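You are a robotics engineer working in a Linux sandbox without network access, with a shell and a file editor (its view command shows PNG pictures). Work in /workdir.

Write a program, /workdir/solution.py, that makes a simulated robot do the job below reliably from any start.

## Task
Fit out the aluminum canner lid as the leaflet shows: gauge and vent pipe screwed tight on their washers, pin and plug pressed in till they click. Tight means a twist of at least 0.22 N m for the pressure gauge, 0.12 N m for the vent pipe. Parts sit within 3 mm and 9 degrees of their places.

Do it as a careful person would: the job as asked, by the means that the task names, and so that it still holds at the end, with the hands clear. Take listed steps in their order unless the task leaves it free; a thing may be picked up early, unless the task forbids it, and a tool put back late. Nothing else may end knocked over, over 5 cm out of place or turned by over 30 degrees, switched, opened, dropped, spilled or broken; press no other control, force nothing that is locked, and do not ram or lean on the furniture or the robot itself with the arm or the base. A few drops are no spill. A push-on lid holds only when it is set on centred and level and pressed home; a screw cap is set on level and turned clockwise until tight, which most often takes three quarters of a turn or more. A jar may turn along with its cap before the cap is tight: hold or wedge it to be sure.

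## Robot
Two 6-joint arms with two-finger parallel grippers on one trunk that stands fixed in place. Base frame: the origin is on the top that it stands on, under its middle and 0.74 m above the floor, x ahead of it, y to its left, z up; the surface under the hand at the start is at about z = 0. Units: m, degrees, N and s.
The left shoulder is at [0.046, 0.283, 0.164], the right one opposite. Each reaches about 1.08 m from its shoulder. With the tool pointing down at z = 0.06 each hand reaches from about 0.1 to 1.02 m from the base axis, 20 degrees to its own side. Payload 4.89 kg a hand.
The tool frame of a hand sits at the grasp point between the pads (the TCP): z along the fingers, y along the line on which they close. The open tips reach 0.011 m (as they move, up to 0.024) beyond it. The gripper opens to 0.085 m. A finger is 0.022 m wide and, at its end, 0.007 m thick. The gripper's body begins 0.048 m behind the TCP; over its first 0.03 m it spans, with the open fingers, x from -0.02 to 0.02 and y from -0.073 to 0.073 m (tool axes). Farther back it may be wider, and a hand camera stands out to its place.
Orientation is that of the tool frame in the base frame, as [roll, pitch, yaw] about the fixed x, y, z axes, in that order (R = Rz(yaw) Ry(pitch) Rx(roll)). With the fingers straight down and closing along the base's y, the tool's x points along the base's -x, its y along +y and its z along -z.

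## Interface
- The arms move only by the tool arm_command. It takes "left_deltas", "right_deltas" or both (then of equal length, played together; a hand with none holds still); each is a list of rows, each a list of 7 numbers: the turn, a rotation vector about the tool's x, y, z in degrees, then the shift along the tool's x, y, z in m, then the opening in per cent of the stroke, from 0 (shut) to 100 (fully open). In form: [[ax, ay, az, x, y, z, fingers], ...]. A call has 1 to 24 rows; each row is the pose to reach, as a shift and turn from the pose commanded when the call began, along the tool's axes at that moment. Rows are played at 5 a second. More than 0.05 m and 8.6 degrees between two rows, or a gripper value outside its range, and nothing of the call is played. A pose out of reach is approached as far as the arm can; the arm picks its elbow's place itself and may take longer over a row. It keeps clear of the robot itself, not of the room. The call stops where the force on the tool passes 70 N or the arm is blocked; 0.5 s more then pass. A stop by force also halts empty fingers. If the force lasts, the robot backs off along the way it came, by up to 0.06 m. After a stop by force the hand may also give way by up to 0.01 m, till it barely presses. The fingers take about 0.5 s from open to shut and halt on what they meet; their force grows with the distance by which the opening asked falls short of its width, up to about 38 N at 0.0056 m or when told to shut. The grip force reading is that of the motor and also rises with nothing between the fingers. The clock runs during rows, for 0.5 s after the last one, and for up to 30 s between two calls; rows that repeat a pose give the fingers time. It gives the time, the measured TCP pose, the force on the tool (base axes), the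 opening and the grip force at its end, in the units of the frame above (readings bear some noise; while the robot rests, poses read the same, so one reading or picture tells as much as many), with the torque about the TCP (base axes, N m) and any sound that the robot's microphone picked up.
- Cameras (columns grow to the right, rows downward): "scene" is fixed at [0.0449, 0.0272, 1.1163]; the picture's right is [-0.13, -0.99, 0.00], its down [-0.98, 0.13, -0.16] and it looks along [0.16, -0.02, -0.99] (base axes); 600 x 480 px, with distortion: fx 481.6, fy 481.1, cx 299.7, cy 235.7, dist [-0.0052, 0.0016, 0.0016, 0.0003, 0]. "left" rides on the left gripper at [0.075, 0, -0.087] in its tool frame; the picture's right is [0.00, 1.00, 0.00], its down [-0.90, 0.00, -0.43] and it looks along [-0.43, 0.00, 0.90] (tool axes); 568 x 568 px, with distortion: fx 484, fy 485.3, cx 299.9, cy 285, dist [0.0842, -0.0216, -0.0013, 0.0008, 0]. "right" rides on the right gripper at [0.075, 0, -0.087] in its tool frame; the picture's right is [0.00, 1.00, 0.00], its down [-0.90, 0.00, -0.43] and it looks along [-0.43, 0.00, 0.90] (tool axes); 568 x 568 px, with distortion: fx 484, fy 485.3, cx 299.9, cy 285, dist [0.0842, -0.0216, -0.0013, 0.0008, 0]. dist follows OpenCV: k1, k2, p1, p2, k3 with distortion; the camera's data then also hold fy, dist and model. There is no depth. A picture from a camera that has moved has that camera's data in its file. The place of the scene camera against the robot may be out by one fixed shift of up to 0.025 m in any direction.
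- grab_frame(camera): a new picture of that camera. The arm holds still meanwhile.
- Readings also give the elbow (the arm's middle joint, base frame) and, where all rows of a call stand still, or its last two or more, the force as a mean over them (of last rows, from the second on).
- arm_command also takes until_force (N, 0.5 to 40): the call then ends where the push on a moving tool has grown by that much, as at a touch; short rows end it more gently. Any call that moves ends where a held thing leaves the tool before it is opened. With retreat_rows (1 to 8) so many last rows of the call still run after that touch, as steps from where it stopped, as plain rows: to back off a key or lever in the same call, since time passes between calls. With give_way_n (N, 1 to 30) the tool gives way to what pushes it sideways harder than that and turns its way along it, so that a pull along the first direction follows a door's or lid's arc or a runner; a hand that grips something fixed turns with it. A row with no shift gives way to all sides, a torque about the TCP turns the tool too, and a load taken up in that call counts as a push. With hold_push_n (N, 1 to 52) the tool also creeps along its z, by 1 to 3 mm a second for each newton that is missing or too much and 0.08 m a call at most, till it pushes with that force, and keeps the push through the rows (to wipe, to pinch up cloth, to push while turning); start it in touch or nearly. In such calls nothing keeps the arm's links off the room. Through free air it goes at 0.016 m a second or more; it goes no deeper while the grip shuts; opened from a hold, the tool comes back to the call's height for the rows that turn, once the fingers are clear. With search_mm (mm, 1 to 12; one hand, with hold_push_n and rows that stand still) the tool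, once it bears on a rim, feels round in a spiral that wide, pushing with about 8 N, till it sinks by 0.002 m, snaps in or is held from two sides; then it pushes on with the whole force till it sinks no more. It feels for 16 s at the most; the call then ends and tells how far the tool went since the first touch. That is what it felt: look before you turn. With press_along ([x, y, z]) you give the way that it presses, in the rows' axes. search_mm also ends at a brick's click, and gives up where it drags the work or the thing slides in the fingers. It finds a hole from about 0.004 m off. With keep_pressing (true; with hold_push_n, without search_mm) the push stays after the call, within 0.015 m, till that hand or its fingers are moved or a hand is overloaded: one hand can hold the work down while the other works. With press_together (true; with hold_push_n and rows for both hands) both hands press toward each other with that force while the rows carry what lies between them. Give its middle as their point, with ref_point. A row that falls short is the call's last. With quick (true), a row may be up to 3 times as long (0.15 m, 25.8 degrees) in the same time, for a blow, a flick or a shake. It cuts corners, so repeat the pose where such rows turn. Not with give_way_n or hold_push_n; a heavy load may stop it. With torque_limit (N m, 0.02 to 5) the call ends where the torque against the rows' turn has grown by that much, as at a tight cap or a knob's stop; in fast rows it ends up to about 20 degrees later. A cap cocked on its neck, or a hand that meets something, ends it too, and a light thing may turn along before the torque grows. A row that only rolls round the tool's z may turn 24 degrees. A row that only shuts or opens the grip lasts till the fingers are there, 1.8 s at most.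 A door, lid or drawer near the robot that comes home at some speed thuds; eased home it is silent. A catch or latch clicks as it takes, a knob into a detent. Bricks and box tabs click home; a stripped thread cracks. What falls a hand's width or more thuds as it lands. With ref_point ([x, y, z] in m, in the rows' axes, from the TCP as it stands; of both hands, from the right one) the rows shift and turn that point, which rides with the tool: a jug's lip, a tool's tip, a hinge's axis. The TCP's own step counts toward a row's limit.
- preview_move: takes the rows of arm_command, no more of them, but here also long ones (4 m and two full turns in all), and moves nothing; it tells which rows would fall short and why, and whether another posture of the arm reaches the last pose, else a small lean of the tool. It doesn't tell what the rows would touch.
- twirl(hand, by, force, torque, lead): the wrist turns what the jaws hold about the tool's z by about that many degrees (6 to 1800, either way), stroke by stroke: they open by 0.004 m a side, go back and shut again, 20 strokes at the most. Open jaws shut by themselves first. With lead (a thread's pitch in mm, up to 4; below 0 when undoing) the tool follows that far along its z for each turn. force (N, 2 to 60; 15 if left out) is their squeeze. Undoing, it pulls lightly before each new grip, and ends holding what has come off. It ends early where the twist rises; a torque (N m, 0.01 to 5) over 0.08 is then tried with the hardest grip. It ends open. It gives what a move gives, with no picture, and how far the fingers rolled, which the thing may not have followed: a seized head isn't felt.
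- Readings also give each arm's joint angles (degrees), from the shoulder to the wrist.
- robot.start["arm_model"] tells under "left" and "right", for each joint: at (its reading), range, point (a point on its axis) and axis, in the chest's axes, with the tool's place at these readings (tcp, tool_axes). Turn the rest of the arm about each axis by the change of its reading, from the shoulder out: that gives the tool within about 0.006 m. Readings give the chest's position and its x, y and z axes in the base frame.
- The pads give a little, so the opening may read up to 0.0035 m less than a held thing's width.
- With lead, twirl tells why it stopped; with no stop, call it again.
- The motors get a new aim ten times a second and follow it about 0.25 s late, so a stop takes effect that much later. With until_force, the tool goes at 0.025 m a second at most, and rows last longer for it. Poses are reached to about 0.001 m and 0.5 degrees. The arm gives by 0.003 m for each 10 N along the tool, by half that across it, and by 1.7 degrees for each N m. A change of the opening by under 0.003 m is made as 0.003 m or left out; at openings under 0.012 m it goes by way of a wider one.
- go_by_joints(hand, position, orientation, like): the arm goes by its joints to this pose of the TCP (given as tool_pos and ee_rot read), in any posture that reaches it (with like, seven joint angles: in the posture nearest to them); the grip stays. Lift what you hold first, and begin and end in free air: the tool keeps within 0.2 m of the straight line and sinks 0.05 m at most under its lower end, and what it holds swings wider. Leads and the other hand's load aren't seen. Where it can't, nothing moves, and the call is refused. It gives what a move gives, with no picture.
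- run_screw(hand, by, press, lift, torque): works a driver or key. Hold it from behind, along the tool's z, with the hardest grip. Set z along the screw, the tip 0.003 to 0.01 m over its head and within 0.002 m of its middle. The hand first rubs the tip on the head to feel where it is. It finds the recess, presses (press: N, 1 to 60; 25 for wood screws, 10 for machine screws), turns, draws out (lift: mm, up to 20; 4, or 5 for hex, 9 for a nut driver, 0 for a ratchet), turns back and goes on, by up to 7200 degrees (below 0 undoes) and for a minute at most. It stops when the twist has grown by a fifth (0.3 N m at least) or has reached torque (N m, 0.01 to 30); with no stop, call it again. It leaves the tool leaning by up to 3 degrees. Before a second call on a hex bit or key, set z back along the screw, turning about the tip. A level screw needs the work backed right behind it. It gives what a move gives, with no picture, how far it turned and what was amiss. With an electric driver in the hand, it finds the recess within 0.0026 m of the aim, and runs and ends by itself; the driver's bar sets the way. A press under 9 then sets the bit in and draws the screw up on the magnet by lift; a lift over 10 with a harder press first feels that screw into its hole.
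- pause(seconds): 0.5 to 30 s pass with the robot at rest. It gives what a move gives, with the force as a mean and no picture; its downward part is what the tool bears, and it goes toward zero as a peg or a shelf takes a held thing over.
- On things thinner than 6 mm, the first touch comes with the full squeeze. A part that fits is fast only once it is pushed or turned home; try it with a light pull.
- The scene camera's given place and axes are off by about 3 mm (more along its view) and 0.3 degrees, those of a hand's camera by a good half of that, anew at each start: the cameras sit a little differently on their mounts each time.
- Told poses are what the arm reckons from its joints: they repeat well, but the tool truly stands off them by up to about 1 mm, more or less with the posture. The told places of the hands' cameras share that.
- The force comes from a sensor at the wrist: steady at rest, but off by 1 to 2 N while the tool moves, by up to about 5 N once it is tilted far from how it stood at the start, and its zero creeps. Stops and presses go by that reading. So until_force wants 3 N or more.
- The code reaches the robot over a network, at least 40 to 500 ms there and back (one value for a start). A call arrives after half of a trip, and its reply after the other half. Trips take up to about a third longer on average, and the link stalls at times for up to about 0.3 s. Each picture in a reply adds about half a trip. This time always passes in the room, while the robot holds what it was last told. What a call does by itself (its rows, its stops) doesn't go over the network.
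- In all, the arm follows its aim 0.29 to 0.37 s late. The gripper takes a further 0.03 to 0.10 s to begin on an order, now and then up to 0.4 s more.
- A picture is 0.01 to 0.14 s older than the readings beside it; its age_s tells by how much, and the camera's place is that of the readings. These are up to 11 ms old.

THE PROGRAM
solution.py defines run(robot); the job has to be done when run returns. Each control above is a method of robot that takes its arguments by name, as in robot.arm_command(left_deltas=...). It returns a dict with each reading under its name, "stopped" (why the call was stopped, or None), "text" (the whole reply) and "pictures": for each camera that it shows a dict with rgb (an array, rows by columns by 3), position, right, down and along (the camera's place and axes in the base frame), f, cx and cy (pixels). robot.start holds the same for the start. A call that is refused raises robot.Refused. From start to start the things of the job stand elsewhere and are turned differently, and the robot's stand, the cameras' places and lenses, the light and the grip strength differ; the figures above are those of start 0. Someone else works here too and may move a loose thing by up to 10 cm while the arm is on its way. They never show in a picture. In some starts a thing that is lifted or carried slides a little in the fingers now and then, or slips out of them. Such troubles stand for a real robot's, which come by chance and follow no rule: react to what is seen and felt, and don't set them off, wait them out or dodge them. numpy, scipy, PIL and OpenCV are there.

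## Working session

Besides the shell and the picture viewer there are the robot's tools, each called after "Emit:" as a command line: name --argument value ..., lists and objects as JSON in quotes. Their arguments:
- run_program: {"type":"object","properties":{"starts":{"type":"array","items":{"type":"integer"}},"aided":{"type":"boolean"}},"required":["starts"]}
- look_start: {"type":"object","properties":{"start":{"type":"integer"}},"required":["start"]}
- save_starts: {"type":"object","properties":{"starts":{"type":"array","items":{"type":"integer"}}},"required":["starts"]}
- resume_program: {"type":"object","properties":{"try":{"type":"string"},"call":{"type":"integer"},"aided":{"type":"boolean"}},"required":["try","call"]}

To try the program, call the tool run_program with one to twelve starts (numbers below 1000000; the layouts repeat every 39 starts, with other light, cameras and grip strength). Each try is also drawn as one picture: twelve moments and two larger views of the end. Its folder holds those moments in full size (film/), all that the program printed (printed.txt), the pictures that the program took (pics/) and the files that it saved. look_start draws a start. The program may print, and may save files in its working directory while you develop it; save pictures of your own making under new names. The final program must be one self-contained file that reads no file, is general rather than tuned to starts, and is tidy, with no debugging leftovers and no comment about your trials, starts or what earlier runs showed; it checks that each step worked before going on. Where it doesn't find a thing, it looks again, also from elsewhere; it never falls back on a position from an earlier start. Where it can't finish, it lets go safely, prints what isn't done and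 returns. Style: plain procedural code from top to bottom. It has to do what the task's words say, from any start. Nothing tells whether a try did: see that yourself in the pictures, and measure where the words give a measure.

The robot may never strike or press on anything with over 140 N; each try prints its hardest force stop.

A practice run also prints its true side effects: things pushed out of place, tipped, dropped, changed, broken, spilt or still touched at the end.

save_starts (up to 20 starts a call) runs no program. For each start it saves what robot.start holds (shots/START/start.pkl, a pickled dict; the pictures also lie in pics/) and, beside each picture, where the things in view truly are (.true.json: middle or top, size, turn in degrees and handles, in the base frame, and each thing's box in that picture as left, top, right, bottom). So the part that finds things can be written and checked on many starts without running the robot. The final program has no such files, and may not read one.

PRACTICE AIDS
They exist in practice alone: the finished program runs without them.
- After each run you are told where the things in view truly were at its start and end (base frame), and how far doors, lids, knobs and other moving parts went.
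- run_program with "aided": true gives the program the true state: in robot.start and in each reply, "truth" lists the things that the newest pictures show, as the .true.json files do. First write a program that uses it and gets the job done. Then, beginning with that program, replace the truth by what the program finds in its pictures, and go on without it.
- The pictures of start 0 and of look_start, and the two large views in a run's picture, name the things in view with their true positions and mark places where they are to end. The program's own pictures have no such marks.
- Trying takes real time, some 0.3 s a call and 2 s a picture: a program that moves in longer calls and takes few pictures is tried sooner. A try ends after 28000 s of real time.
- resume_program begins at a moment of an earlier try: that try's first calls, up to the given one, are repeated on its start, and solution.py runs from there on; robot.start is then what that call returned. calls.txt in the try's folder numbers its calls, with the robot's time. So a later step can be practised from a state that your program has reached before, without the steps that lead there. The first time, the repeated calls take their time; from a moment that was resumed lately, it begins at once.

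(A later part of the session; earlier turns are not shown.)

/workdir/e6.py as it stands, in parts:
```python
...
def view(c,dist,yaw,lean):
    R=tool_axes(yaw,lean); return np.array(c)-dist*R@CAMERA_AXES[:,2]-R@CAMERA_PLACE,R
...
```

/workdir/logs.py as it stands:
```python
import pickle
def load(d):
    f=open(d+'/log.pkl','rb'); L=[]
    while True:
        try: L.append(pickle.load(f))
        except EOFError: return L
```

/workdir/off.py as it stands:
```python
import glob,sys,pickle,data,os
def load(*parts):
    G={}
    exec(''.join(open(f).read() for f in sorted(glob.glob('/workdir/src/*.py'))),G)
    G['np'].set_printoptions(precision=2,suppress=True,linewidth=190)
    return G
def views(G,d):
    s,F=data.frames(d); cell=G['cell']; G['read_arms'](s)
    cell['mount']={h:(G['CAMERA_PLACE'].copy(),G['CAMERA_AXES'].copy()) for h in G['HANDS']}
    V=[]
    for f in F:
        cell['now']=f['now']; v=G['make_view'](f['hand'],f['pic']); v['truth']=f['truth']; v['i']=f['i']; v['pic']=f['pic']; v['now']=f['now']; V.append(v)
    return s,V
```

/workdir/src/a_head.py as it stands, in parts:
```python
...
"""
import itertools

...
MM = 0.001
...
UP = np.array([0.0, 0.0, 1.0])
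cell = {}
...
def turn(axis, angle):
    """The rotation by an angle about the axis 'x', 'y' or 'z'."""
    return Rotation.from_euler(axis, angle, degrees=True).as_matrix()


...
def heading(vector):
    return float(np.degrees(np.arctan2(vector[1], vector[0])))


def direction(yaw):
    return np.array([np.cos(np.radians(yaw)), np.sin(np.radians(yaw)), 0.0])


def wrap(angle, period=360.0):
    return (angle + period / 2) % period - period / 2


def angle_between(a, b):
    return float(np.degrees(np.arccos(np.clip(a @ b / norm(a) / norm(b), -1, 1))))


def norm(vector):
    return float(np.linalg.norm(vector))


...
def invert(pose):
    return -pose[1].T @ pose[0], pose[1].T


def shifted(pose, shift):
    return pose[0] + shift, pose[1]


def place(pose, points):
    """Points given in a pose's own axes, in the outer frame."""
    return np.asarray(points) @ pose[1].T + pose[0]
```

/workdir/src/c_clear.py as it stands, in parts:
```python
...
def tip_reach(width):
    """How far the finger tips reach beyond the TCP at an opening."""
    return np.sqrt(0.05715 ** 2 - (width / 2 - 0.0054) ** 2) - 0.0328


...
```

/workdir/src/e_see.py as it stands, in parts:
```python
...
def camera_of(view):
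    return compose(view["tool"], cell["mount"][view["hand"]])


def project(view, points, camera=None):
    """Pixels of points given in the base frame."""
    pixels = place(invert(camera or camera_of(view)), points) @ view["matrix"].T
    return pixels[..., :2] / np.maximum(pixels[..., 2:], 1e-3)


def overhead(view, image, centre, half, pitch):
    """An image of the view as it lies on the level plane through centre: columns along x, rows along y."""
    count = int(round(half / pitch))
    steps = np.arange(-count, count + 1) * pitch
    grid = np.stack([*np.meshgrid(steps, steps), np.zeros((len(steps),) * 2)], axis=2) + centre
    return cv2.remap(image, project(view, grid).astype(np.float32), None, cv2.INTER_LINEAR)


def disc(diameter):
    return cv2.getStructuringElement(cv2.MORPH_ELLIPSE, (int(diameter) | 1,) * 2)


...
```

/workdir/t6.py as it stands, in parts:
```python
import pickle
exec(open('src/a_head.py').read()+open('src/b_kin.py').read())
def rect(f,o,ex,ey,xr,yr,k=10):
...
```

View /workdir/v/a.png

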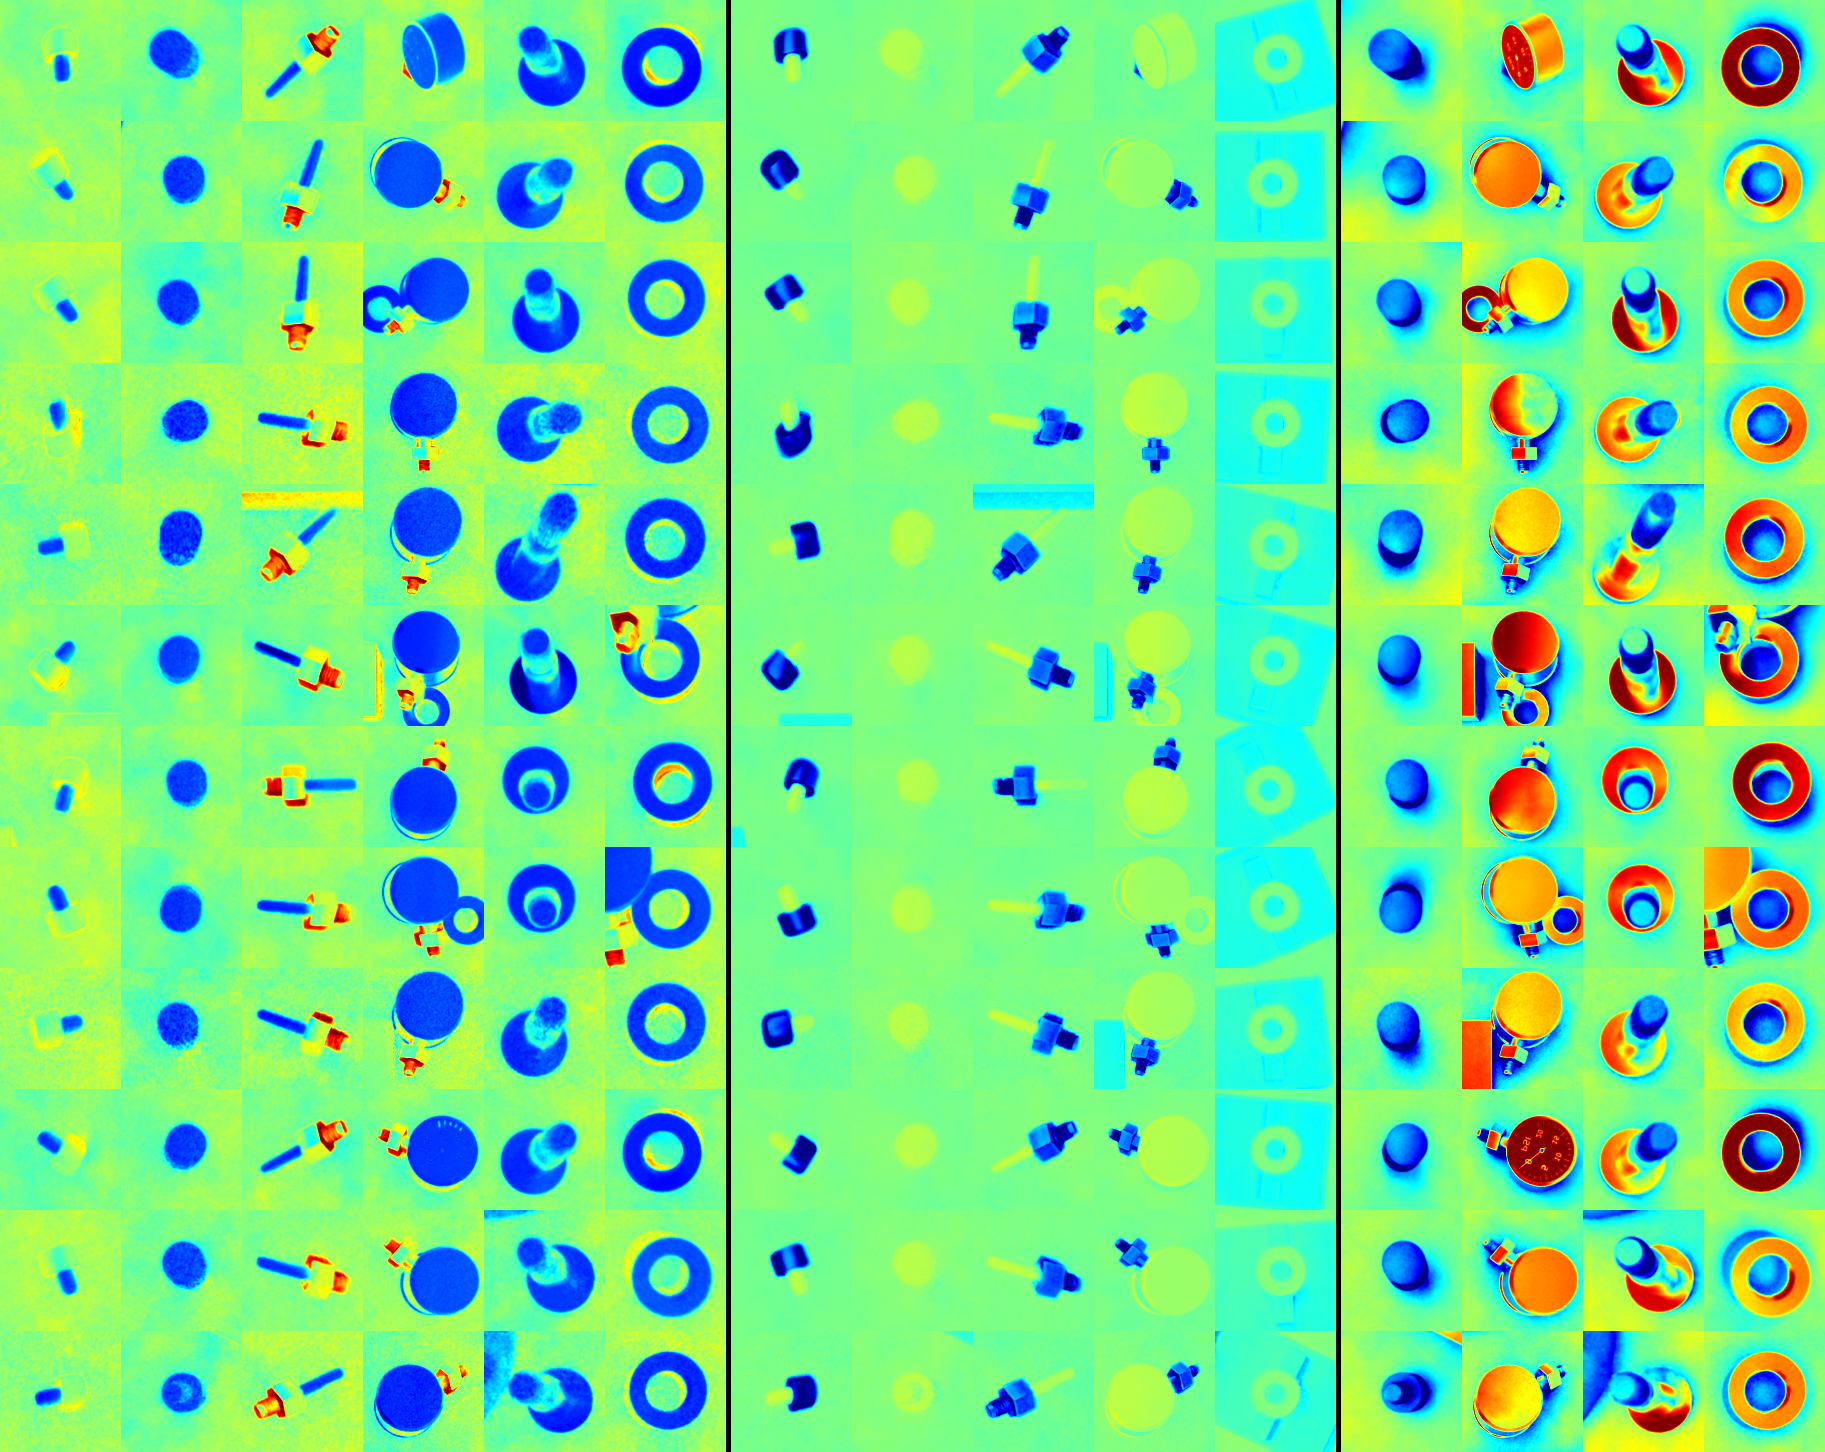

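```bash
cd /workdir; cat > src/g_fit.py <<'E'


# ---------------------------------------------------------------- shapes

def lathe(material, *outline):
    """A convex round piece from (height, radius) pairs in mm: material, points and the surface normals there."""
    outline = np.array([(outline[0][0], 0), *outline, (outline[-1][0], 0)]) * MM
    spokes = np.array([direction(angle) for angle in range(0, 360, 15)])
    points, normals = [], []
    for a, b in zip(outline, outline[1:]):
        rise, spread = (b - a) / norm(b - a)
        points += [a[0] * UP + a[1] * spokes, b[0] * UP + b[1] * spokes]
        normals += [rise * spokes - spread * UP] * 2
    return material, np.vstack(points), np.vstack(normals)


def cuboid(material, xs, ys, zs):
    return material, np.array(list(itertools.product(xs, ys, zs))) * MM, None


def moved(piece, pose):
    return piece[0], place(pose, piece[1]), None if piece[2] is None else piece[2] @ pose[1].T


def annulus(material, inner, outer, height):
    return [lathe(material, (0, outer), (height, outer)), lathe("gap", (0, inner)), lathe("gap", (height, inner))]


# Each part stands along its z, with z = 0 at the face that it is seated on.
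DIAL = moved(lathe("steel", (-11.5, 26), (-10, 27), (10, 27), (11.5, 26)), (0.043 * UP, turn("x", 90)))
THREAD = lathe("gold", (-11, 4), (-10, 4.8), (0, 4.8))
SHEET = (np.array([0.0, 0.0, 0.133]), turn("y", -54))
SHAPES = {
    "pin": [lathe("steel", (-13, 3), (-10, 4), (0, 4)), lathe("gold", (0, 8.5), (11, 8.5), (12, 7.5))],
    "plug": [lathe("black", (-9, 4.5), (-6.5, 6), (0, 6)), lathe("black", (0, 11), (8.5, 11), (11, 8))],
    "vent": [THREAD, lathe("gold", (0, 9.3), (11, 9.3)), lathe("steel", (11, 3.25), (36, 3.25), (38, 2.5))],
    "gauge": [THREAD, lathe("gold", (0, 11.7), (11, 11.7)), lathe("gold", (11, 6), (17, 6)), DIAL],
    "regulator": [lathe("steel", (0, 19), (4, 19)), lathe("mirror", (4, 9.75), (27, 9.75), (31, 8.25)),
                  lathe("black", (31, 8.25), (45, 8.25), (47, 6))],
    "ring": annulus("steel", 10.5, 20, 10),
    "red washer": annulus("red", 5.75, 13, 3),
    "blue washer": annulus("blue", 5.75, 10, 3),
    "block": [cuboid("wood", (-85, 85), (-30, 30), (0, 18))],
    "leaflet": [moved(cuboid("neutral", (-164, 164), (-210, 210), (0,)), SHEET)],
}
# The tilts at which a thing comes to rest, each with the headings worth trying.
ALL_ROUND, HALF_ROUND = range(0, 360, 20), range(0, 180, 15)
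RESTS = {
    "pin": {90: ALL_ROUND, 180: [0]}, "plug": {0: [0], 180: [0], 90: ALL_ROUND}, "vent": {90: ALL_ROUND, 0: [0]},
    "gauge": {90: ALL_ROUND, 0: HALF_ROUND}, "regulator": {0: [0], 103: ALL_ROUND}, "ring": {0: [0]},
    "red washer": {0: [0]}, "blue washer": {0: [0]}, "block": {0: HALF_ROUND}, "leaflet": {0: range(-30, 31, 6)},
}


def points_of(kind):
    return np.vstack([piece[1] for piece in SHAPES[kind]])


def middle_of(kind):
    points = points_of(kind)
    return (points.min(axis=0) + points.max(axis=0)) / 2


def span_of(kind):
    return np.linalg.norm(points_of(kind) - middle_of(kind), axis=1).max()


def resting(kind, spot, yaw, tilt):
    """The pose of a thing that rests on a spot, its middle straight above it."""
    axes = turn("z", yaw) @ turn("x", tilt)
    position = spot - axes @ middle_of(kind)
    position[2] = spot[2] - (points_of(kind) @ axes[2]).min()
    return position, axes


# ---------------------------------------------------------------- fitting shapes to pictures

def ramp(values, no, yes):
    return np.clip((values - no) / (yes - no) * 2 - 1, -1, 1)


def fill_hull(image, pixels, value):
    if len(pixels) > 2:
        cv2.fillConvexPoly(image, cv2.convexHull(np.int32(np.clip(pixels, -1e4, 1e4) * 16)), value, shift=4)


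def table_tint(views):
    """The logarithmic colour of the table, which fills most of these views."""
    colours = np.log(np.vstack([view["rgb"][20:330:4, 20:-20:4].reshape(-1, 3) for view in views]) + 4)
    return np.median(colours - colours[:, 1:2], axis=0)


def hidden_in(view):
    """Marks the pixels that show the fingers, the picture's empty margin or the leaflet."""
    hidden = cv2.dilate(np.uint8(view["rgb"].max(axis=2) == 0), disc(5))
    tip, half = tip_reach(view["width"]) / MM, view["width"] / 2 / MM
    for side in (-1, 1):
        pad = cuboid(None, (-11.5, 11.5), (half, half + 8.5), (tip + 0.5, tip - 40))[1]
        link = np.vstack([cuboid(None, (-8, 9), (half + 5, half + 16), (tip - 4,))[1],
                          cuboid(None, (-20, 20), (half + 5, half + 40), (tip - 38,))[1],
                          cuboid(None, (-20, 20), (min(half, 14), 80), (-48,))[1]])
        for points in (pad, link):
            fill_hull(hidden, project(view, place(view["tool"], points * [1, side, 1])), 1)
    return hidden


def colour_maps(view):
    """For each material, how much every pixel looks like it: from -1 to 1, and 0 where the view is hidden."""
    if "maps" not in view:
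        colours = np.log(cv2.GaussianBlur(view["rgb"], (0, 0), 0.8) + 4) - cell["tint"][view["hand"]]
        red, blue, light = colours[..., 0] - colours[..., 1], colours[..., 2] - colours[..., 1], colours.mean(axis=2)
        shown = np.float32(1 - hidden_in(view))
        table = (np.abs(red) < 0.08) & (np.abs(blue) < 0.12) & (shown > 0)
        light -= np.median(light[table]) if table.sum() > 500 else np.median(light) - 0.75
        neutral = np.minimum(ramp(red, -0.07, -0.19), ramp(blue, -0.15, 0.0))
        maps = {"neutral": neutral, "steel": np.minimum(neutral, ramp(light, -0.5, -0.1)),
                "black": np.minimum(neutral, ramp(light, 0.3, -0.1)), "gold": ramp(blue, -0.45, -0.8),
                "wood": np.minimum(ramp(blue, -0.1, -0.3), ramp(blue, -0.9, -0.7)),
                "red": np.minimum(ramp(red, 0.2, 0.6), ramp(blue, -0.6, -0.3)),
                "blue": np.minimum(ramp(red, -0.3, -0.6), ramp(blue, 0.2, 0.5))}
        view["maps"] = {material: np.float32(values * shown) for material, values in maps.items()}
    return view["maps"]


def window(view, kind, centre, half, pitch, ignore=()):
    """The overhead colour maps round a point, for the materials of one kind of thing."""
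    materials = {piece[0] for piece in SHAPES[kind]} & set(colour_maps(view)) - set(ignore)
    return {"eye": camera_of(view)[0], "centre": centre, "pitch": pitch,
            "maps": {material: overhead(view, view["maps"][material], centre, half, pitch) for material in sorted(materials)}}


def regions(sight, kind, pose, size):
    """For each material, where a thing would show it in a window and the margin round that, which would not."""
    labels, names = np.zeros((size, size), np.uint8), list(sight["maps"])
    eye, plane = sight["eye"], sight["centre"]
    eye_height = place(invert(pose), eye)[2]
    for material, points, normals in sorted(SHAPES[kind], key=lambda piece: -abs(piece[1][:, 2].mean() - eye_height)):
        rays = place(pose, points) - eye
        pixels = (eye + rays * (plane[2] - eye[2]) / np.minimum(rays[:, 2:], -MM) - plane)[:, :2] / sight["pitch"] + size // 2
        label = names.index(material) + 1 if material in names else 0 if material == "gap" else 255
        fill_hull(labels, pixels, 255 if material == "steel" else label)
        if material == "steel":
            normals = normals @ pose[1].T
            facing = -np.sum(rays * normals, axis=1)
            fill_hull(labels, pixels[(facing > 0) & (rays[:, 2] + 2 * facing * normals[:, 2] > 0)], label)
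    margin = np.ones((2 * max(2, int(0.13 * span_of(kind) / sight["pitch"])) + 1,) * 2, np.uint8)
    outside = np.uint8(labels == 0)
    masks = [np.uint8(labels == i + 1) for i in range(len(names))]
    return {name: (mask, cv2.dilate(mask, margin) & outside) for name, mask in zip(names, masks)}


def weights(inside, margin, least):
    """A material's template: it sums to 1 over a perfect picture, and to less where little of it would show."""
    return inside / np.float32(2 * max(inside.sum(), least)) - margin / np.float32(2 * max(margin.sum(), least))


def likeness(sights, kind, pose):
    """How well windows agree with a thing at a pose: 1 at best, about 0 for none."""
    scores = []
    for sight in sights:
        size = len(next(iter(sight["maps"].values())))
        for material, (inside, margin) in regions(sight, kind, pose, size).items():
            values = sight["maps"][material]
            scores.append((cv2.mean(values, inside)[0] - cv2.mean(values, margin)[0]) / 2)
    return float(np.mean(scores))


def refine(views, kind, pose, motions, stiffness=0.0, ignore=(), fineness=70):
    """The best likeness near a pose and the pose that has it.

    Each motion is a row of a shift in mm and a turn about the thing's middle in degrees, in the base frame.
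    """
    middle, span = place(pose, middle_of(kind)), span_of(kind)
    sights = [window(view, kind, middle, 2 * span, span / fineness, ignore) for view in views]

    def stepped(x):
        motion = x @ motions
        swing = Rotation.from_rotvec(motion[3:], degrees=True).as_matrix()
        return middle + motion[:3] * MM + swing @ (pose[0] - middle), swing @ pose[1]

    def cost(x):
        return np.sum(stiffness * x ** 2) - likeness(sights, kind, stepped(x))

    x = np.zeros(len(motions))
    for reach in (span / 0.012, span / 0.04):
        simplex = x + np.vstack([0 * x, np.eye(len(x))]) * reach
        x = minimize(cost, x, method="Nelder-Mead", options={"initial_simplex": simplex, "xatol": reach / 12, "fatol": 1}).x
    return likeness(sights, kind, stepped(x)), stepped(x)


def level_motions(kind, pose):
    """The ways in which a resting thing can lie differently: along x, along y and, unless it stands round, in heading."""
    motions = np.eye(6)[[0, 1, 5]] * [1, 1, 1, 1, 1, 0.06 / span_of(kind)]
    return motions[:2] if abs(pose[1][2, 2]) > 0.99 and len(RESTS[kind].get(0, [0])) == 1 else motions


def scan(view, kind, spot, reach, ignore=()):
    """For each resting tilt, the pose within reach of a spot that a coarse search likes best, with its likeness."""
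    span = span_of(kind)
    pitch, found = span / 14, []
    for tilt, yaws in RESTS[kind].items():
        centre = place(resting(kind, spot, 0, tilt), middle_of(kind))
        sight, best = window(view, kind, centre, 2 * span + reach, pitch, ignore), (-1, None)
        if min(values.max() for values in sight["maps"].values()) < 0.3 and tilt > 0 or max(values.max() for values in sight["maps"].values()) < 0.3:
            continue
        for yaw in yaws:
            pose = resting(kind, spot, yaw, tilt)
            scores = np.mean([cv2.matchTemplate(sight["maps"][material], weights(*masks, 4), cv2.TM_CCORR)
                              for material, masks in regions(sight, kind, pose, 57).items()], axis=0)
            _, score, _, peak = cv2.minMaxLoc(scores)
            if score > best[0]:
                best = score, shifted(pose, np.r_[(np.array(peak) - len(scores) // 2) * pitch, 0])
        found.append(best)
    return found
E
cat >> off.py <<'E'
NAMES={'pin':'lock pin','plug':'safety plug','vent':'vent pipe','gauge':'pressure gauge','regulator':'weight regulator','ring':'weight ring','red washer':'red washer','blue washer':'blue washer'}
def prepare(G,d):
    """views with tint and (right) mount calibrated"""
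    s,V=views(G,d); cell=G['cell']; np=G['np']
    cell['tint']={h:G['table_tint']([v for v in V if v['hand']==h and G['camera_of'](v)[0][2]>0.35]) for h in G['HANDS']}
    T=[t for v in V for t in v['truth'] if t['name']=='aluminum lid'][-1]; lid=G['level_pose'](*T['centre'][:2],T['yaw'])
    for h in G['HANDS']:
        cell['mount'][h],l,e=G['fit_mount'](h,[v for v in V if v['hand']==h],lid)
    cell['lid']=l
    return s,V
def overlay(G,view,kind,pose,size=180):
    np=G['np']; cv2=G['cv2']
    c=G['place'](pose,G['middle_of'](kind)); half=1.6*G['span_of'](kind); pitch=half/(size//2)
    im=G['overhead'](view,view['rgb'],c,half,pitch)[...,::-1].clip(0,255).astype(np.uint8).copy()
    s=G['window'](view,kind,c,half,pitch)
    for (m,(a,b)),col in zip(G['regions'](s,kind,pose,len(im)).items(),[(0,255,0),(255,0,255)]):
        im[(a>0)&(cv2.erode(a,np.ones((3,3)))==0)&((np.indices(a.shape).sum(0)//3)%2==0)]=col
    return im
E
sed -i "s/^    print('mount'.*$/    if cell.get('verbose'): print('mount',hand,len(sights),fit.x,np.sqrt(np.mean(fit.fun[:-6] ** 2)))/" src/f_lid.py
cat > t11.py <<'E'
import off,glob,time
globals().update(off.load())
rows=[]
for d in sorted(glob.glob('runs/010_*')):
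    s,V=off.prepare(globals(),d); row=[]; txt=''
    for kind,n in off.NAMES.items():
        best=None
        for f in V:
            for t in f['truth']:
                if t['name']==n:
                    u=project(f,np.array(t['centre'])); z=norm(camera_of(f)[0]-t['centre']); c=np.linalg.norm(u-[300,285])+z*1000
                    if best is None or c<best[0]: best=(c,f,t)
        c,f,t=best; t0=time.time()
        spot=np.r_[t['centre'][:2],0.026 if 'washer' in kind else 0]+[0.007,-0.005,0]
        R=sorted([refine([f],kind,p,level_motions(kind,p)) for q,p in scan(f,kind,spot,0.02)],key=lambda r:-r[0])
        q,p=R[0]; e=(place(p,middle_of(kind))-t['centre'])*1e3; tilt=angle_between(p[1][:,2],UP)
        txt+=f"{kind[:5]} {q:.2f}/{R[1][0] if len(R)>1 else 0:.2f} ({e[0]:.1f},{e[1]:.1f}) "+(f"T{tilt:.0f}!={t['tilt']} " if abs(tilt-t['tilt'])>3 else '')+(f"y{wrap(heading(p[1][:,0])-t['yaw'],90):.0f} " if t['tilt']==90 else '')+'|'
        row.append(off.overlay(globals(),f,kind,p))
    print(d[-2:],txt); rows.append(np.hstack(row))
cv2.imwrite('v/a.png',np.vstack(rows))
E
time python3 t11.py
```

```text
14 pin 0.90/0.41 (-0.3,0.5) y-2 |plug 0.85/0.84 (-3.8,-3.8) T180!=0 |vent 0.84/0.65 (0.5,-0.5) y0 |gauge 0.57/0.39 (-5.8,-7.1) |regul 0.76/0.74 (0.8,-0.1) |ring 0.90/0.00 (-0.4,0.4) |red w 0.84/0.00 (-0.2,0.7) |blue  0.74/0.00 (-0.8,0.6) |
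16 pin 0.90/0.61 (-1.1,-0.8) y2 |plug 0.91/0.88 (-0.2,-3.5) T180!=0 |vent 0.84/0.44 (-0.1,0.2) y0 |gauge 0.90/0.43 (-1.7,-1.9) y1 |regul 0.73/0.71 (-0.5,-0.2) |ring 0.91/0.00 (-1.1,-0.6) |red w 0.84/0.00 (-0.7,-0.5) |blue  0.77/0.00 (-1.3,-0.5) |
17 pin 0.90/0.39 (0.5,0.2) y-2 |plug 0.90/0.86 (-1.6,-2.5) T180!=0 |vent 0.84/0.39 (-0.1,0.8) y-0 |gauge 0.81/0.46 (0.6,-0.9) T90!=98 |regul 0.76/0.73 (-5.5,0.2) T103!=0 |ring 0.66/0.00 (-0.8,-0.8) |red w 0.84/0.00 (0.3,0.6) |blue  0.72/0.00 (-0.1,0.6) |
t2 pin 0.87/0.33 (0.2,-0.1) y-1 |plug 0.91/0.87 (2.9,-1.6) T180!=0 |vent 0.86/0.31 (-0.4,1.0) y-1 |gauge 0.84/0.48 (-0.7,0.7) y-2 |regul 0.80/0.74 (0.2,0.0) |ring 0.89/0.00 (-0.1,-0.4) |red w 0.84/0.00 (-0.2,0.1) |blue  0.76/0.00 (-0.6,0.1) |
23 pin 0.91/0.37 (0.0,-0.1) y-2 |plug 0.89/0.88 (0.8,-5.9) T180!=0 |vent 0.81/0.50 (-1.0,0.1) y1 |gauge 0.86/0.45 (-0.8,0.2) y-0 |regul 0.69/0.63 (-0.1,-0.5) |ring 0.88/0.00 (-0.2,-0.8) |red w 0.85/0.00 (0.2,0.1) |blue  0.77/0.00 (0.1,0.3) |
28 pin 0.91/0.46 (0.2,-0.7) y-2 |plug 0.88/0.84 (0.5,-2.8) T180!=0 |vent 0.89/0.28 (0.7,0.5) y-1 |gauge 0.85/0.62 (0.0,-2.8) T90!=98 |regul 0.72/0.69 (-6.7,0.4) T103!=0 |ring 0.71/0.00 (0.1,0.3) |red w 0.84/0.00 (-0.5,0.2) |blue  0.75/0.00 (-0.9,0.6) |
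30 pin 0.87/0.34 (0.1,0.4) y-1 |plug 0.89/0.84 (-0.9,-2.8) T180!=0 |vent 0.85/0.31 (0.4,0.2) y-0 |gauge 0.88/0.41 (-0.3,1.5) y1 |regul 0.77/0.41 (-0.6,0.5) |ring 0.89/0.00 (0.5,-0.1) |red w 0.83/0.00 (-0.6,-0.5) |blue  0.73/0.00 (-0.2,0.0) |
34 pin 0.89/0.37 (1.1,-0.4) y-0 |plug 0.90/0.86 (0.2,2.9) T180!=0 |vent 0.85/0.31 (0.1,0.1) y0 |gauge 0.78/0.37 (-0.2,-0.7) y-2 |regul 0.77/0.41 (-0.2,-0.3) |ring 0.85/0.00 (1.0,-0.1) |red w 0.84/0.00 (0.4,-0.7) |blue  0.74/0.00 (0.1,-0.7) |
35 pin 0.90/0.47 (-1.0,-0.6) y-0 |plug 0.86/0.82 (-1.4,-2.6) T180!=0 |vent 0.88/0.30 (-0.1,-0.9) y0 |gauge 0.87/0.63 (-1.0,-0.4) y-1 |regul 0.75/0.72 (-0.7,0.4) |ring 0.89/0.00 (-0.5,-0.6) |red w 0.84/0.00 (-1.6,1.1) |blue  0.73/0.00 (-1.6,1.3) |
38 pin 0.92/0.38 (-0.4,-0.1) y-1 |plug 0.89/0.85 (1.9,-3.1) T180!=0 |vent 0.84/0.57 (1.2,-0.3) y-0 |gauge 0.83/0.47 (1.3,0.0) y-3 |regul 0.76/0.72 (1.0,0.2) |ring 0.86/0.00 (-0.1,0.2) |red w 0.83/0.00 (0.1,-0.5) |blue  0.74/0.00 (-0.2,-0.5) |
t4 pin 0.87/0.34 (0.2,0.1) y-1 |plug 0.89/0.86 (-1.0,-2.8) T180!=0 |vent 0.85/0.32 (-0.2,-0.1) y-0 |gauge 0.86/0.47 (-0.1,0.5) y1 |regul 0.78/0.72 (-4.7,4.1) T103!=0 |ring 0.79/0.00 (0.8,0.6) |red w 0.84/0.00 (0.5,0.9) |blue  0.75/0.00 (0.3,0.8) |
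t5 pin 0.93/0.43 (-0.4,0.2) y1 |plug 0.79/0.76 (-1.1,-0.2) |vent 0.87/0.65 (-0.7,-0.1) y1 |gauge 0.88/0.40 (-0.8,1.1) y0 |regul 0.79/0.60 (-4.0,5.8) T103!=0 |ring 0.90/0.00 (-0.6,-0.6) |red w 0.86/0.00 (-0.1,0.2) |blue  0.74/0.00 (0.2,-0.4) |
real	0m19.532s
user	0m19.536s
sys	0m1.636s
```

View /workdir/v/a.png

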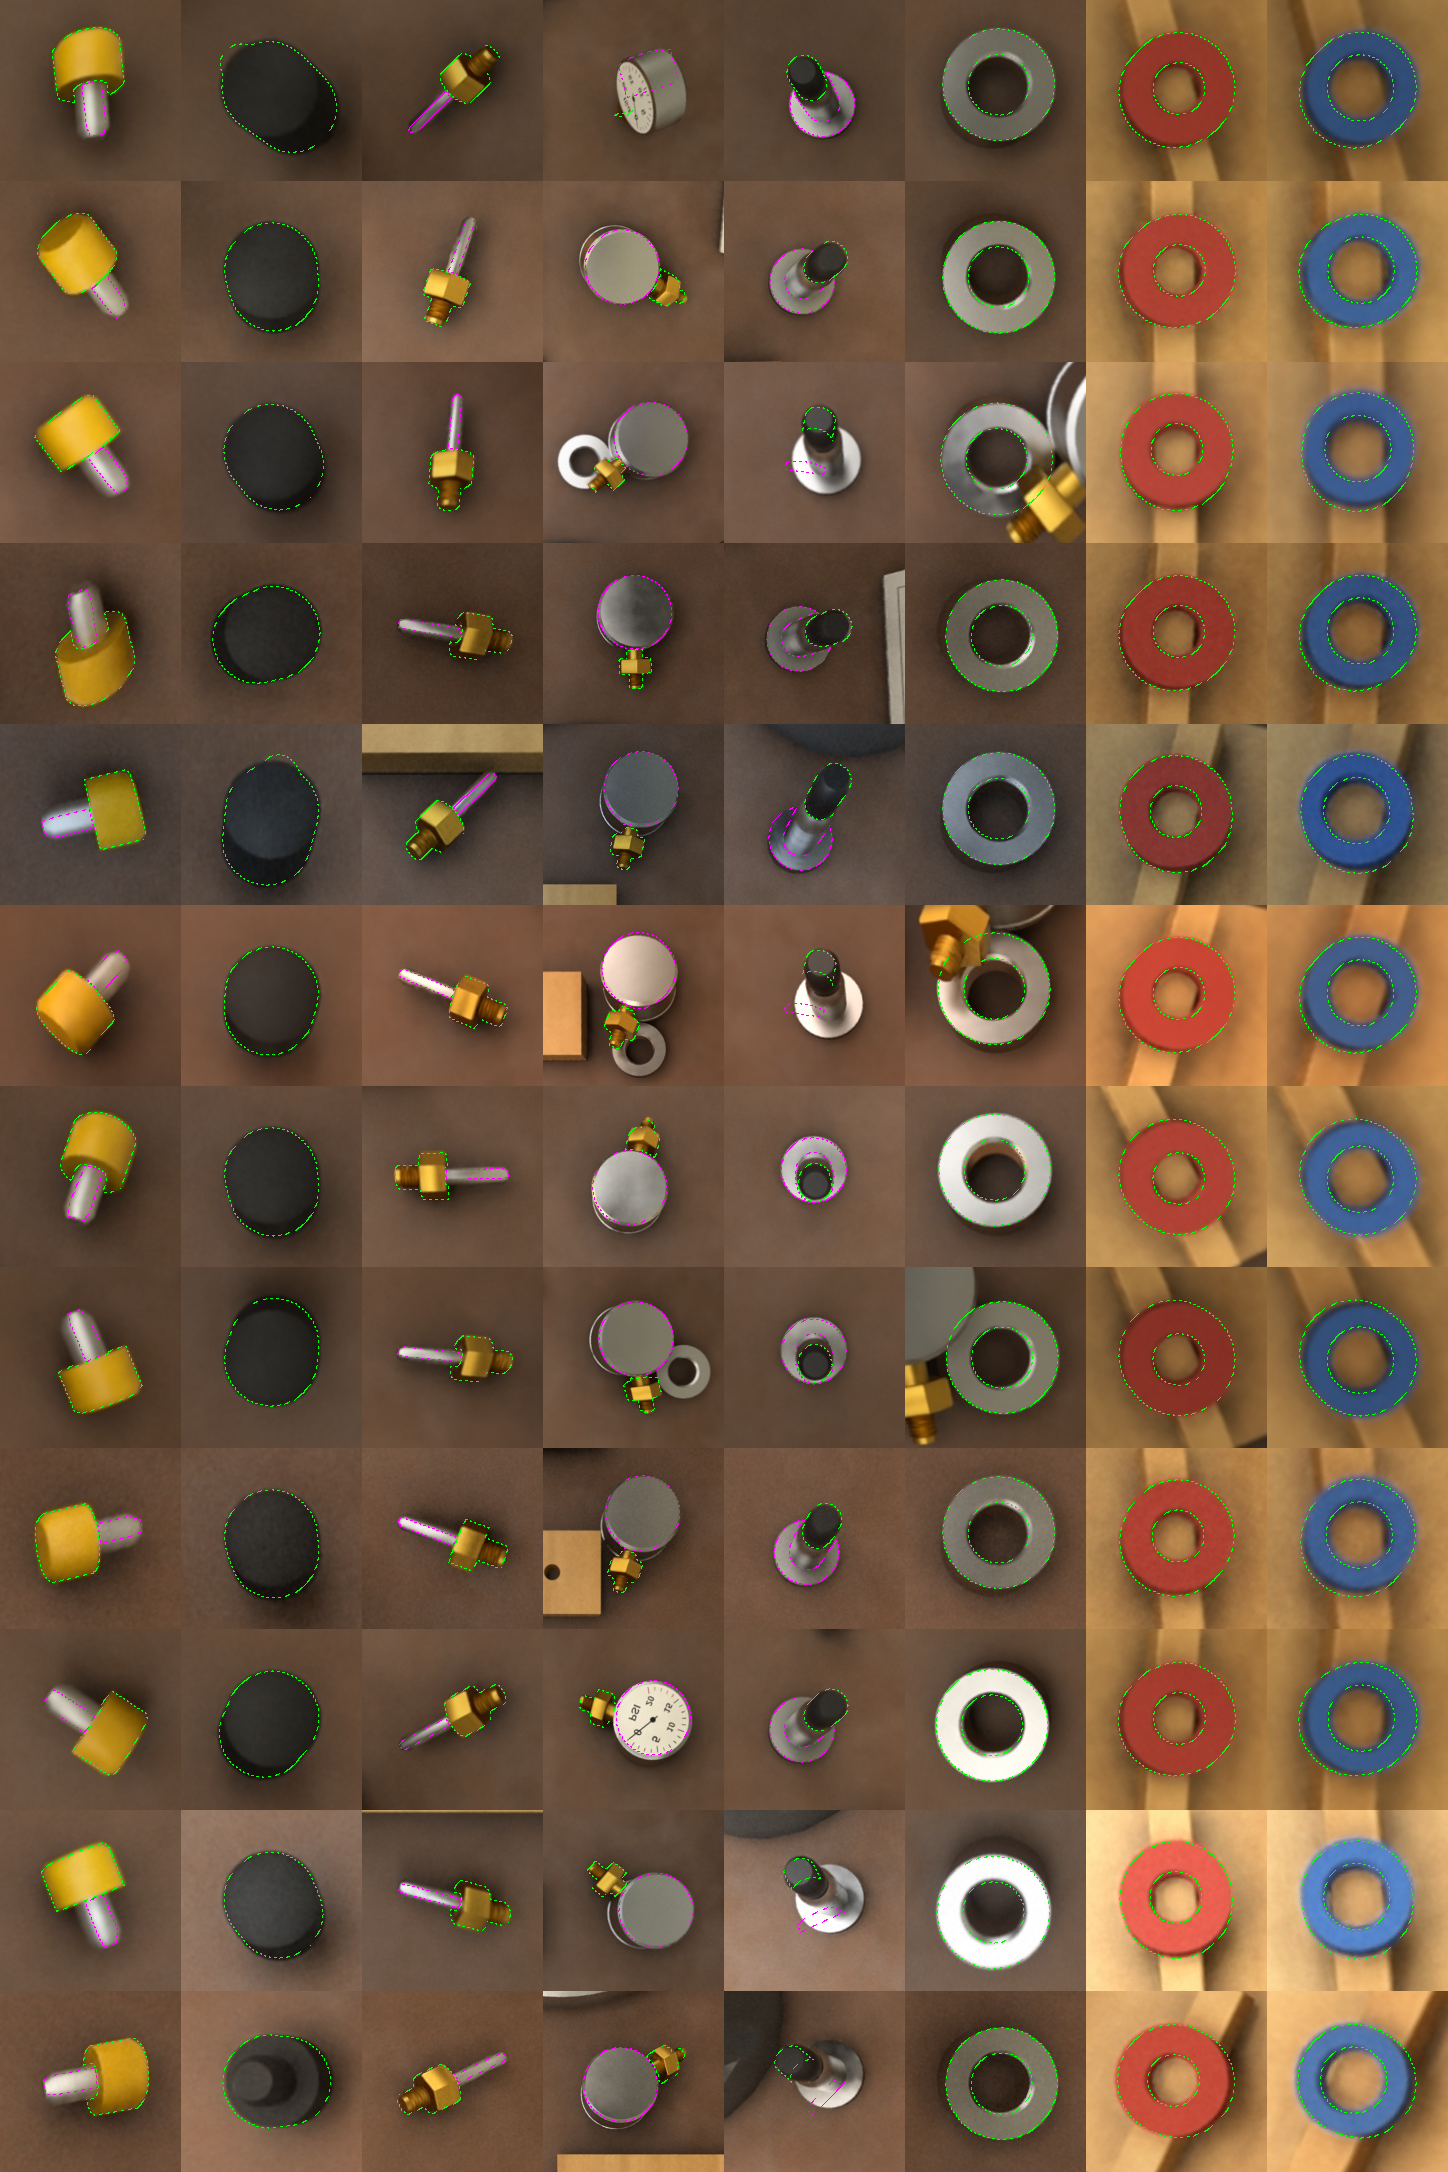

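```bash
cd /workdir; python3 - <<'E'
import logs,glob,numpy as np
for d in sorted(glob.glob('runs/010_*')):
    L=logs.load(d); last={}
    for i,(n,k,r) in enumerate(L):
        for t in r.get('truth') or []:
            if 'ring' in t['name']: continue
            if t['name'] in last and np.linalg.norm(np.array(t['centre'])-last[t['name']][1]['centre'])>0.004:
                j=last[t['name']][0]
                print(d,t['name'],j,last[t['name']][1]['centre'],last[t['name']][1]['yaw'],i,t['centre'],t['yaw'],n)
                for m in range(j-1,i+1):
                    if 'left_tool_pos' in L[m][2]: print('   ',m,L[m][2]['time'],L[m][2]['left_tool_pos'],L[m][2]['right_tool_pos'])
            last[t['name']]=(i,t)
E
```

```text
runs/010_start14 short divider 15 [0.3, 1.176, 0.037] 0.0 15 [0.3, 1.222, 0.037] 0.0 arm_command
    14 31.9 [0.579, 0.406, 0.2923] [-0.3238, -0.7473, 0.2799]
    15 37.6 [0.0945, 0.9279, 0.2826] [-0.3237, -0.7474, 0.2799]
```

```bash
cd /workdir; cat runs/005_start4/solution.py | tail -40; cat runs/005_start4/printed.txt | cut -c1-220 | head -30; head -30 runs/005_start4/calls.txt
```

```text
        n=int(max(1,np.ceil(np.linalg.norm(d)/step),np.ceil(np.linalg.norm(w)/rs)))
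        rows=[list(w*(i+1)/n)+list(d*(i+1)/n)+[st.g[h]] for i in range(min(n,24))]
        st.r=st.robot.arm_command(**{h+'_deltas':[[float(x) for x in r] for r in rows]},**kw)
        if st.r['stopped']: print('STOP',st.r['stopped']); break
        if n<=24: break
    return st.r
def camlook(h,target,dist,R):
    al=R@np.array([-0.43,0,0.903])
    c=np.array(target)-dist*al
    return move(h,c-R@CAM,R)
def grab(h,name):
    r=st.robot.grab_frame(camera=h)
    p=r['pictures'][h]
    cv2.imwrite(name+'.png',p['rgb'][...,::-1])
    pickle.dump(dict(p,truth=r.get('truth')),open(name+'.pkl','wb'))
    return r
def run(robot):
    init(robot)
    L={'gauge':[0.497,0.287,0.012],'vent':[0.318,0.371,0.009],'fb':[0.34,0.25,0.018]}
    T={}
    for t in robot.start['truth']: T[t['name']]=t
    h='right'
    p,R=pose(h); move(h,[0.40,-0.35,0.33],DOWN)
    h='left'
    move(h,[0.42,0.35,0.2],DOWN)
    def views(h,name,c,dist=0.15,specs=((0,25),(0,0),(90,0),(-90,0),(0,-30),(60,-30))):
        for k,(yaw,tilt) in enumerate(specs):
            R=Rz(yaw)@Ry(tilt)@DOWN
            al=R@np.array([-0.43,0,0.903]); p=np.array(c)-dist*al-R@CAM
            move(h,p+[0,0,0.05],R); move(h,p,R); grab(h,f'{name}{k}'); move(h,p+[0,0,0.05],R)
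        move(h,np.array(c)+[0,0,0.15],DOWN)
    for n in ['pressure gauge','vent pipe','weight ring']:
        views(h,n.split()[1] if n!='vent pipe' else 'vent',T[n]['centre'],0.17)
    views(h,'fb',[0.34,0.25,0.018],0.22)
    views(h,'lid',[0.324,0.029,0.03],0.22)
    move(h,[0.42,0.45,0.3],DOWN)
    h='right'
    for n in ['red washer','blue washer']:
        views(h,n.split()[0],T[n]['centre'],0.16)
    views(h,'plug',T['safety plug']['centre'],0.17,((0,25),(0,0),(90,0),(-30,-30)))
1 2.6 s arm_command
2 4.6 s arm_command
3 6.3 s arm_command
4 7.5 s arm_command
5 7.7 s grab_frame
6 9.1 s arm_command
7 10.7 s arm_command
8 11.9 s arm_command
9 12.1 s grab_frame
10 13.4 s arm_command
11 16.6 s arm_command
12 17.8 s arm_command
13 18.0 s grab_frame
14 19.4 s arm_command
15 22.6 s arm_command
16 23.6 s arm_command
17 23.8 s grab_frame
18 24.9 s arm_command
19 30.3 s arm_command
20 31.6 s arm_command
21 31.8 s grab_frame
22 33.1 s arm_command
23 35.5 s arm_command
24 36.7 s arm_command
25 36.9 s grab_frame
26 38.2 s arm_command
27 40.9 s arm_command
28 42.5 s arm_command
29 43.7 s arm_command
30 43.9 s grab_frame
```

```bash
cd /workdir; python3 - <<'E'
s=open('src/g_fit.py').read()
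old=s[s.index("def regions("):s.index("def refine(")]
new='''def regions(sight, kind, pose, size):
    """For each material, where a thing would show it in a window, and the margin round it, which would not.

    Bare steel counts only where it mirrors the room; elsewhere it takes the colour of what is beneath.
    """
    names, eye, plane = list(sight["maps"]), sight["eye"], sight["centre"]
    labels, outlines = np.zeros((size, size), np.uint8), np.zeros((len(names), size, size), np.uint8)
    eye_height = place(invert(pose), eye)[2]
    for material, points, normals in sorted(SHAPES[kind], key=lambda piece: -abs(piece[1][:, 2].mean() - eye_height)):
        rays = place(pose, points) - eye
        pixels = (eye + rays * (plane[2] - eye[2]) / np.minimum(rays[:, 2:], -MM) - plane)[:, :2] / sight["pitch"] + size // 2
        fill_hull(labels, pixels, 0 if material == "gap" else 255)
        if material in names:
            fill_hull(outlines[names.index(material)], pixels, 1)
            if material == "steel":
                normals = normals @ pose[1].T
                facing = -np.sum(rays * normals, axis=1)
                pixels = pixels[(facing > 0) & (rays[:, 2] + 2 * facing * normals[:, 2] > 0.25 * rays[:, 2])]
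            fill_hull(labels, pixels, names.index(material) + 1)
    reach = np.ones((2 * max(2, int(0.1 * span_of(kind) / sight["pitch"])) + 1,) * 2, np.uint8)
    outside = np.uint8(labels == 0)
    return [(sight["maps"][name], np.uint8(labels == i + 1), cv2.dilate(outlines[i], reach) & outside)
            for i, name in enumerate(names)]


def likeness(sights, kind, pose):
    """How well windows agree with a thing at a pose: 1 at best, about 0 for none."""
    total = 0.0
    for sight in sights:
        parts = regions(sight, kind, pose, len(next(iter(sight["maps"].values()))))
        scores = [(cv2.mean(values, inside)[0] - cv2.mean(values, margin)[0]) / 2 for values, inside, margin in parts]
        total += np.average(scores, weights=[cv2.countNonZero(inside) ** 0.3 + 1e-6 for _, inside, _ in parts])
    return float(total / len(sights))


'''
s=s.replace(old,new)
old=s[s.index("def scan("):]
new='''def scan(view, kind, spot, reach, ignore=()):
    """For each resting tilt, the pose within reach of a spot that a coarse search likes best, with its likeness."""
    span = span_of(kind)
    pitch, found = span / 14, []
    for tilt, yaws in RESTS[kind].items():
        centre = place(resting(kind, spot, 0, tilt), middle_of(kind))
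        sight, best = window(view, kind, centre, 2 * span + reach, pitch, ignore), (0.0, None)
        if max(values.max() for values in sight["maps"].values()) < 0.3:
            continue
        for yaw in yaws:
            pose = resting(kind, spot, yaw, tilt)
            parts = regions(sight, kind, pose, 57)
            scores = [cv2.matchTemplate(values, np.float32(inside / (inside.sum() + 1) - margin / (margin.sum() + 1)), cv2.TM_CCORR)
                      for values, inside, margin in parts]
            scores = np.average(scores, axis=0, weights=[inside.sum() ** 0.3 + 1e-6 for _, inside, _ in parts]) / 2
            _, score, _, peak = cv2.minMaxLoc(scores)
            if score > best[0]:
                best = score, shifted(pose, np.r_[(np.array(peak) - len(scores) // 2) * pitch, 0])
        found += [best] if best[1] else []
    return found
'''
s=s.replace(old,new)
s=s.replace('lathe("mirror"','lathe("steel"')
s=s.replace('''def points_of(kind):''','''@functools.lru_cache(None)
def points_of(kind):''').replace('''def middle_of(kind):''','''@functools.lru_cache(None)
def middle_of(kind):''').replace('''def span_of(kind):''','''@functools.lru_cache(None)
def span_of(kind):''')
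open('src/g_fit.py','w').write(s)
s=open('src/a_head.py').read().replace("import itertools","import functools\nimport itertools"); open('src/a_head.py','w').write(s)
s=open('off.py').read().replace("for (m,(a,b)),col in zip(G['regions'](s,kind,pose,len(im)).items(),","for (m,a,b),col in zip(G['regions'](s,kind,pose,len(im)),"); open('off.py','w').write(s)
E
cat > t11.py <<'E'
import off,glob,time
globals().update(off.load())
rows=[]
for d in sorted(glob.glob('runs/010_*')):
    s,V=off.prepare(globals(),d); row=[]; txt=''
    for kind,n in list(off.NAMES.items())[:6]:
        C=[]
        T=[t for f in V for t in f['truth'] if t['name']==n]; t=T[-1]
        for f in V:
            u=project(f,np.array(t['centre'])); z=norm(camera_of(f)[0]-t['centre']); c=np.linalg.norm(u-[300,285])+z*1000
            if 30<u[0]<540 and 30<u[1]<540 and any(x==t for x in f['truth']) and not hidden_in(f)[int(u[1]),int(u[0])]: C.append((c,f))
        C.sort(key=lambda c:c[0]); f=C[0][1]
        g=[c[1] for c in C if angle_between(camera_of(c[1])[0]-t['centre'],camera_of(f)[0]-t['centre'])>20][:1]
        spot=np.r_[t['centre'][:2],0.026 if 'washer' in kind else 0]+[0.007,-0.005,0]
        R=sorted([refine([f]+g,kind,p,level_motions(kind,p)) for q,p in scan(f,kind,spot,0.02)],key=lambda r:-r[0])
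        q,p=R[0]; e=(place(p,middle_of(kind))-t['centre'])*1e3; tilt=angle_between(p[1][:,2],UP)
        txt+=f"{kind[:5]}{len(g)+1} {q:.2f}/{R[1][0] if len(R)>1 else 0:.2f} ({e[0]:.1f},{e[1]:.1f}) "+(f"T{tilt:.0f}!={t['tilt']} " if abs(tilt-t['tilt'])>3 else '')+(f"y{wrap(heading(p[1][:,0])-t['yaw'],90):.0f} " if t['tilt']==90 or kind=='gauge' else '')+'|'
    print(d[-2:],txt)
E
time python3 t11.py
```

```text
14 pin2 0.89/0.27 (-0.4,0.3) y-1 |plug2 0.75/0.72 (-2.9,-3.0) T90!=0 |vent2 0.83/0.51 (0.6,-0.3) y-0 |gauge2 0.69/0.25 (-1.2,-1.5) y-2 |regul2 0.73/0.36 (0.4,0.1) |ring2 0.83/0.00 (-0.2,-0.3) |
16 pin2 0.71/0.39 (-1.3,-0.6) y1 |plug2 0.80/0.64 (0.0,-0.1) |vent2 0.80/0.37 (0.0,-0.1) y1 |gauge2 0.72/0.33 (-1.8,-1.4) y-0 |regul2 0.73/0.35 (-0.5,-0.2) |ring2 0.88/0.00 (-0.4,-0.6) |
17 pin2 0.85/0.39 (0.6,-0.0) y-0 |plug2 0.79/0.75 (0.0,0.0) |vent2 0.73/0.30 (0.6,-0.2) y-0 |gauge2 0.76/0.31 (1.2,0.5) T90!=98 y-5 |regul2 0.71/0.36 (-0.0,-0.5) |ring2 0.66/0.00 (-1.0,-0.7) |
t2 pin2 0.86/0.38 (0.1,0.0) y0 |plug2 0.83/0.70 (-0.3,-0.3) |vent2 0.65/0.23 (-0.3,0.8) y0 |gauge2 0.83/0.28 (-0.6,0.0) y-1 |regul2 0.78/0.41 (0.7,0.2) |ring2 0.90/0.00 (-0.1,-0.1) |
23 pin2 0.84/0.29 (0.1,-0.4) y-0 |plug2 0.86/0.80 (-0.3,-0.5) |vent2 0.78/0.31 (-0.9,0.2) y1 |gauge2 0.87/0.41 (-0.6,-0.2) y-1 |regul2 0.63/0.43 (0.3,-0.5) |ring2 0.87/0.00 (-0.3,-0.5) |
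28 pin2 0.84/0.46 (0.3,-0.6) y-3 |plug2 0.86/0.73 (-0.0,0.3) |vent2 0.79/0.29 (0.4,-0.2) y-1 |gauge2 0.68/0.31 (-0.2,-1.2) T90!=98 y2 |regul2 0.70/0.34 (-0.0,0.1) |ring1 0.94/0.00 (0.3,0.6) |
30 pin2 0.81/0.35 (0.2,0.6) y0 |plug2 0.79/0.75 (-0.4,0.5) |vent1 0.82/0.38 (0.4,0.0) y-1 |gauge2 0.86/0.24 (-0.2,1.1) y2 |regul2 0.73/0.28 (-0.7,0.4) |ring2 0.83/0.00 (-0.4,-0.1) |
34 pin2 0.89/0.40 (1.3,-0.1) y-1 |plug2 0.79/0.71 (0.4,-0.3) |vent2 0.79/0.39 (-0.2,0.1) y0 |gauge1 0.80/0.40 (-0.1,-0.7) y-1 |regul2 0.74/0.28 (-0.6,-0.3) |ring1 0.82/0.00 (1.0,-0.1) |
35 pin2 0.85/0.42 (-1.0,-0.8) y-1 |plug2 0.77/0.75 (-1.0,0.7) |vent2 0.79/0.29 (-0.2,-0.7) y0 |gauge2 0.76/0.44 (-1.3,-0.4) y-1 |regul2 0.73/0.34 (-0.8,0.9) |ring1 0.91/0.00 (-0.5,-0.5) |
38 pin2 0.91/0.38 (-0.2,0.0) y-1 |plug2 0.83/0.67 (0.1,-0.2) |vent2 0.77/0.42 (1.1,-0.4) y0 |gauge2 0.82/0.30 (1.3,0.7) y-0 |regul2 0.75/0.35 (0.7,0.3) |ring2 0.91/0.00 (0.3,0.6) |
t4 pin2 0.82/0.42 (-0.1,-0.0) y-1 |plug2 0.82/0.73 (0.4,-0.2) |vent2 0.74/0.23 (-0.4,0.3) y-1 |gauge1 0.88/0.60 (0.2,0.7) y2 |regul2 0.65/0.38 (0.0,0.1) |ring2 0.88/0.00 (-0.1,-0.5) |
t5 pin2 0.84/0.29 (-0.3,0.0) y0 |plug2 0.78/0.67 (-0.7,-0.2) |vent2 0.81/0.51 (-0.7,-0.2) y0 |gauge2 0.70/0.35 (-0.9,0.4) y0 |regul2 0.68/0.42 (-0.6,0.8) |ring2 0.86/0.00 (-0.4,-0.4) |
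real	0m27.418s
user	0m27.230s
sys	0m1.676s
```

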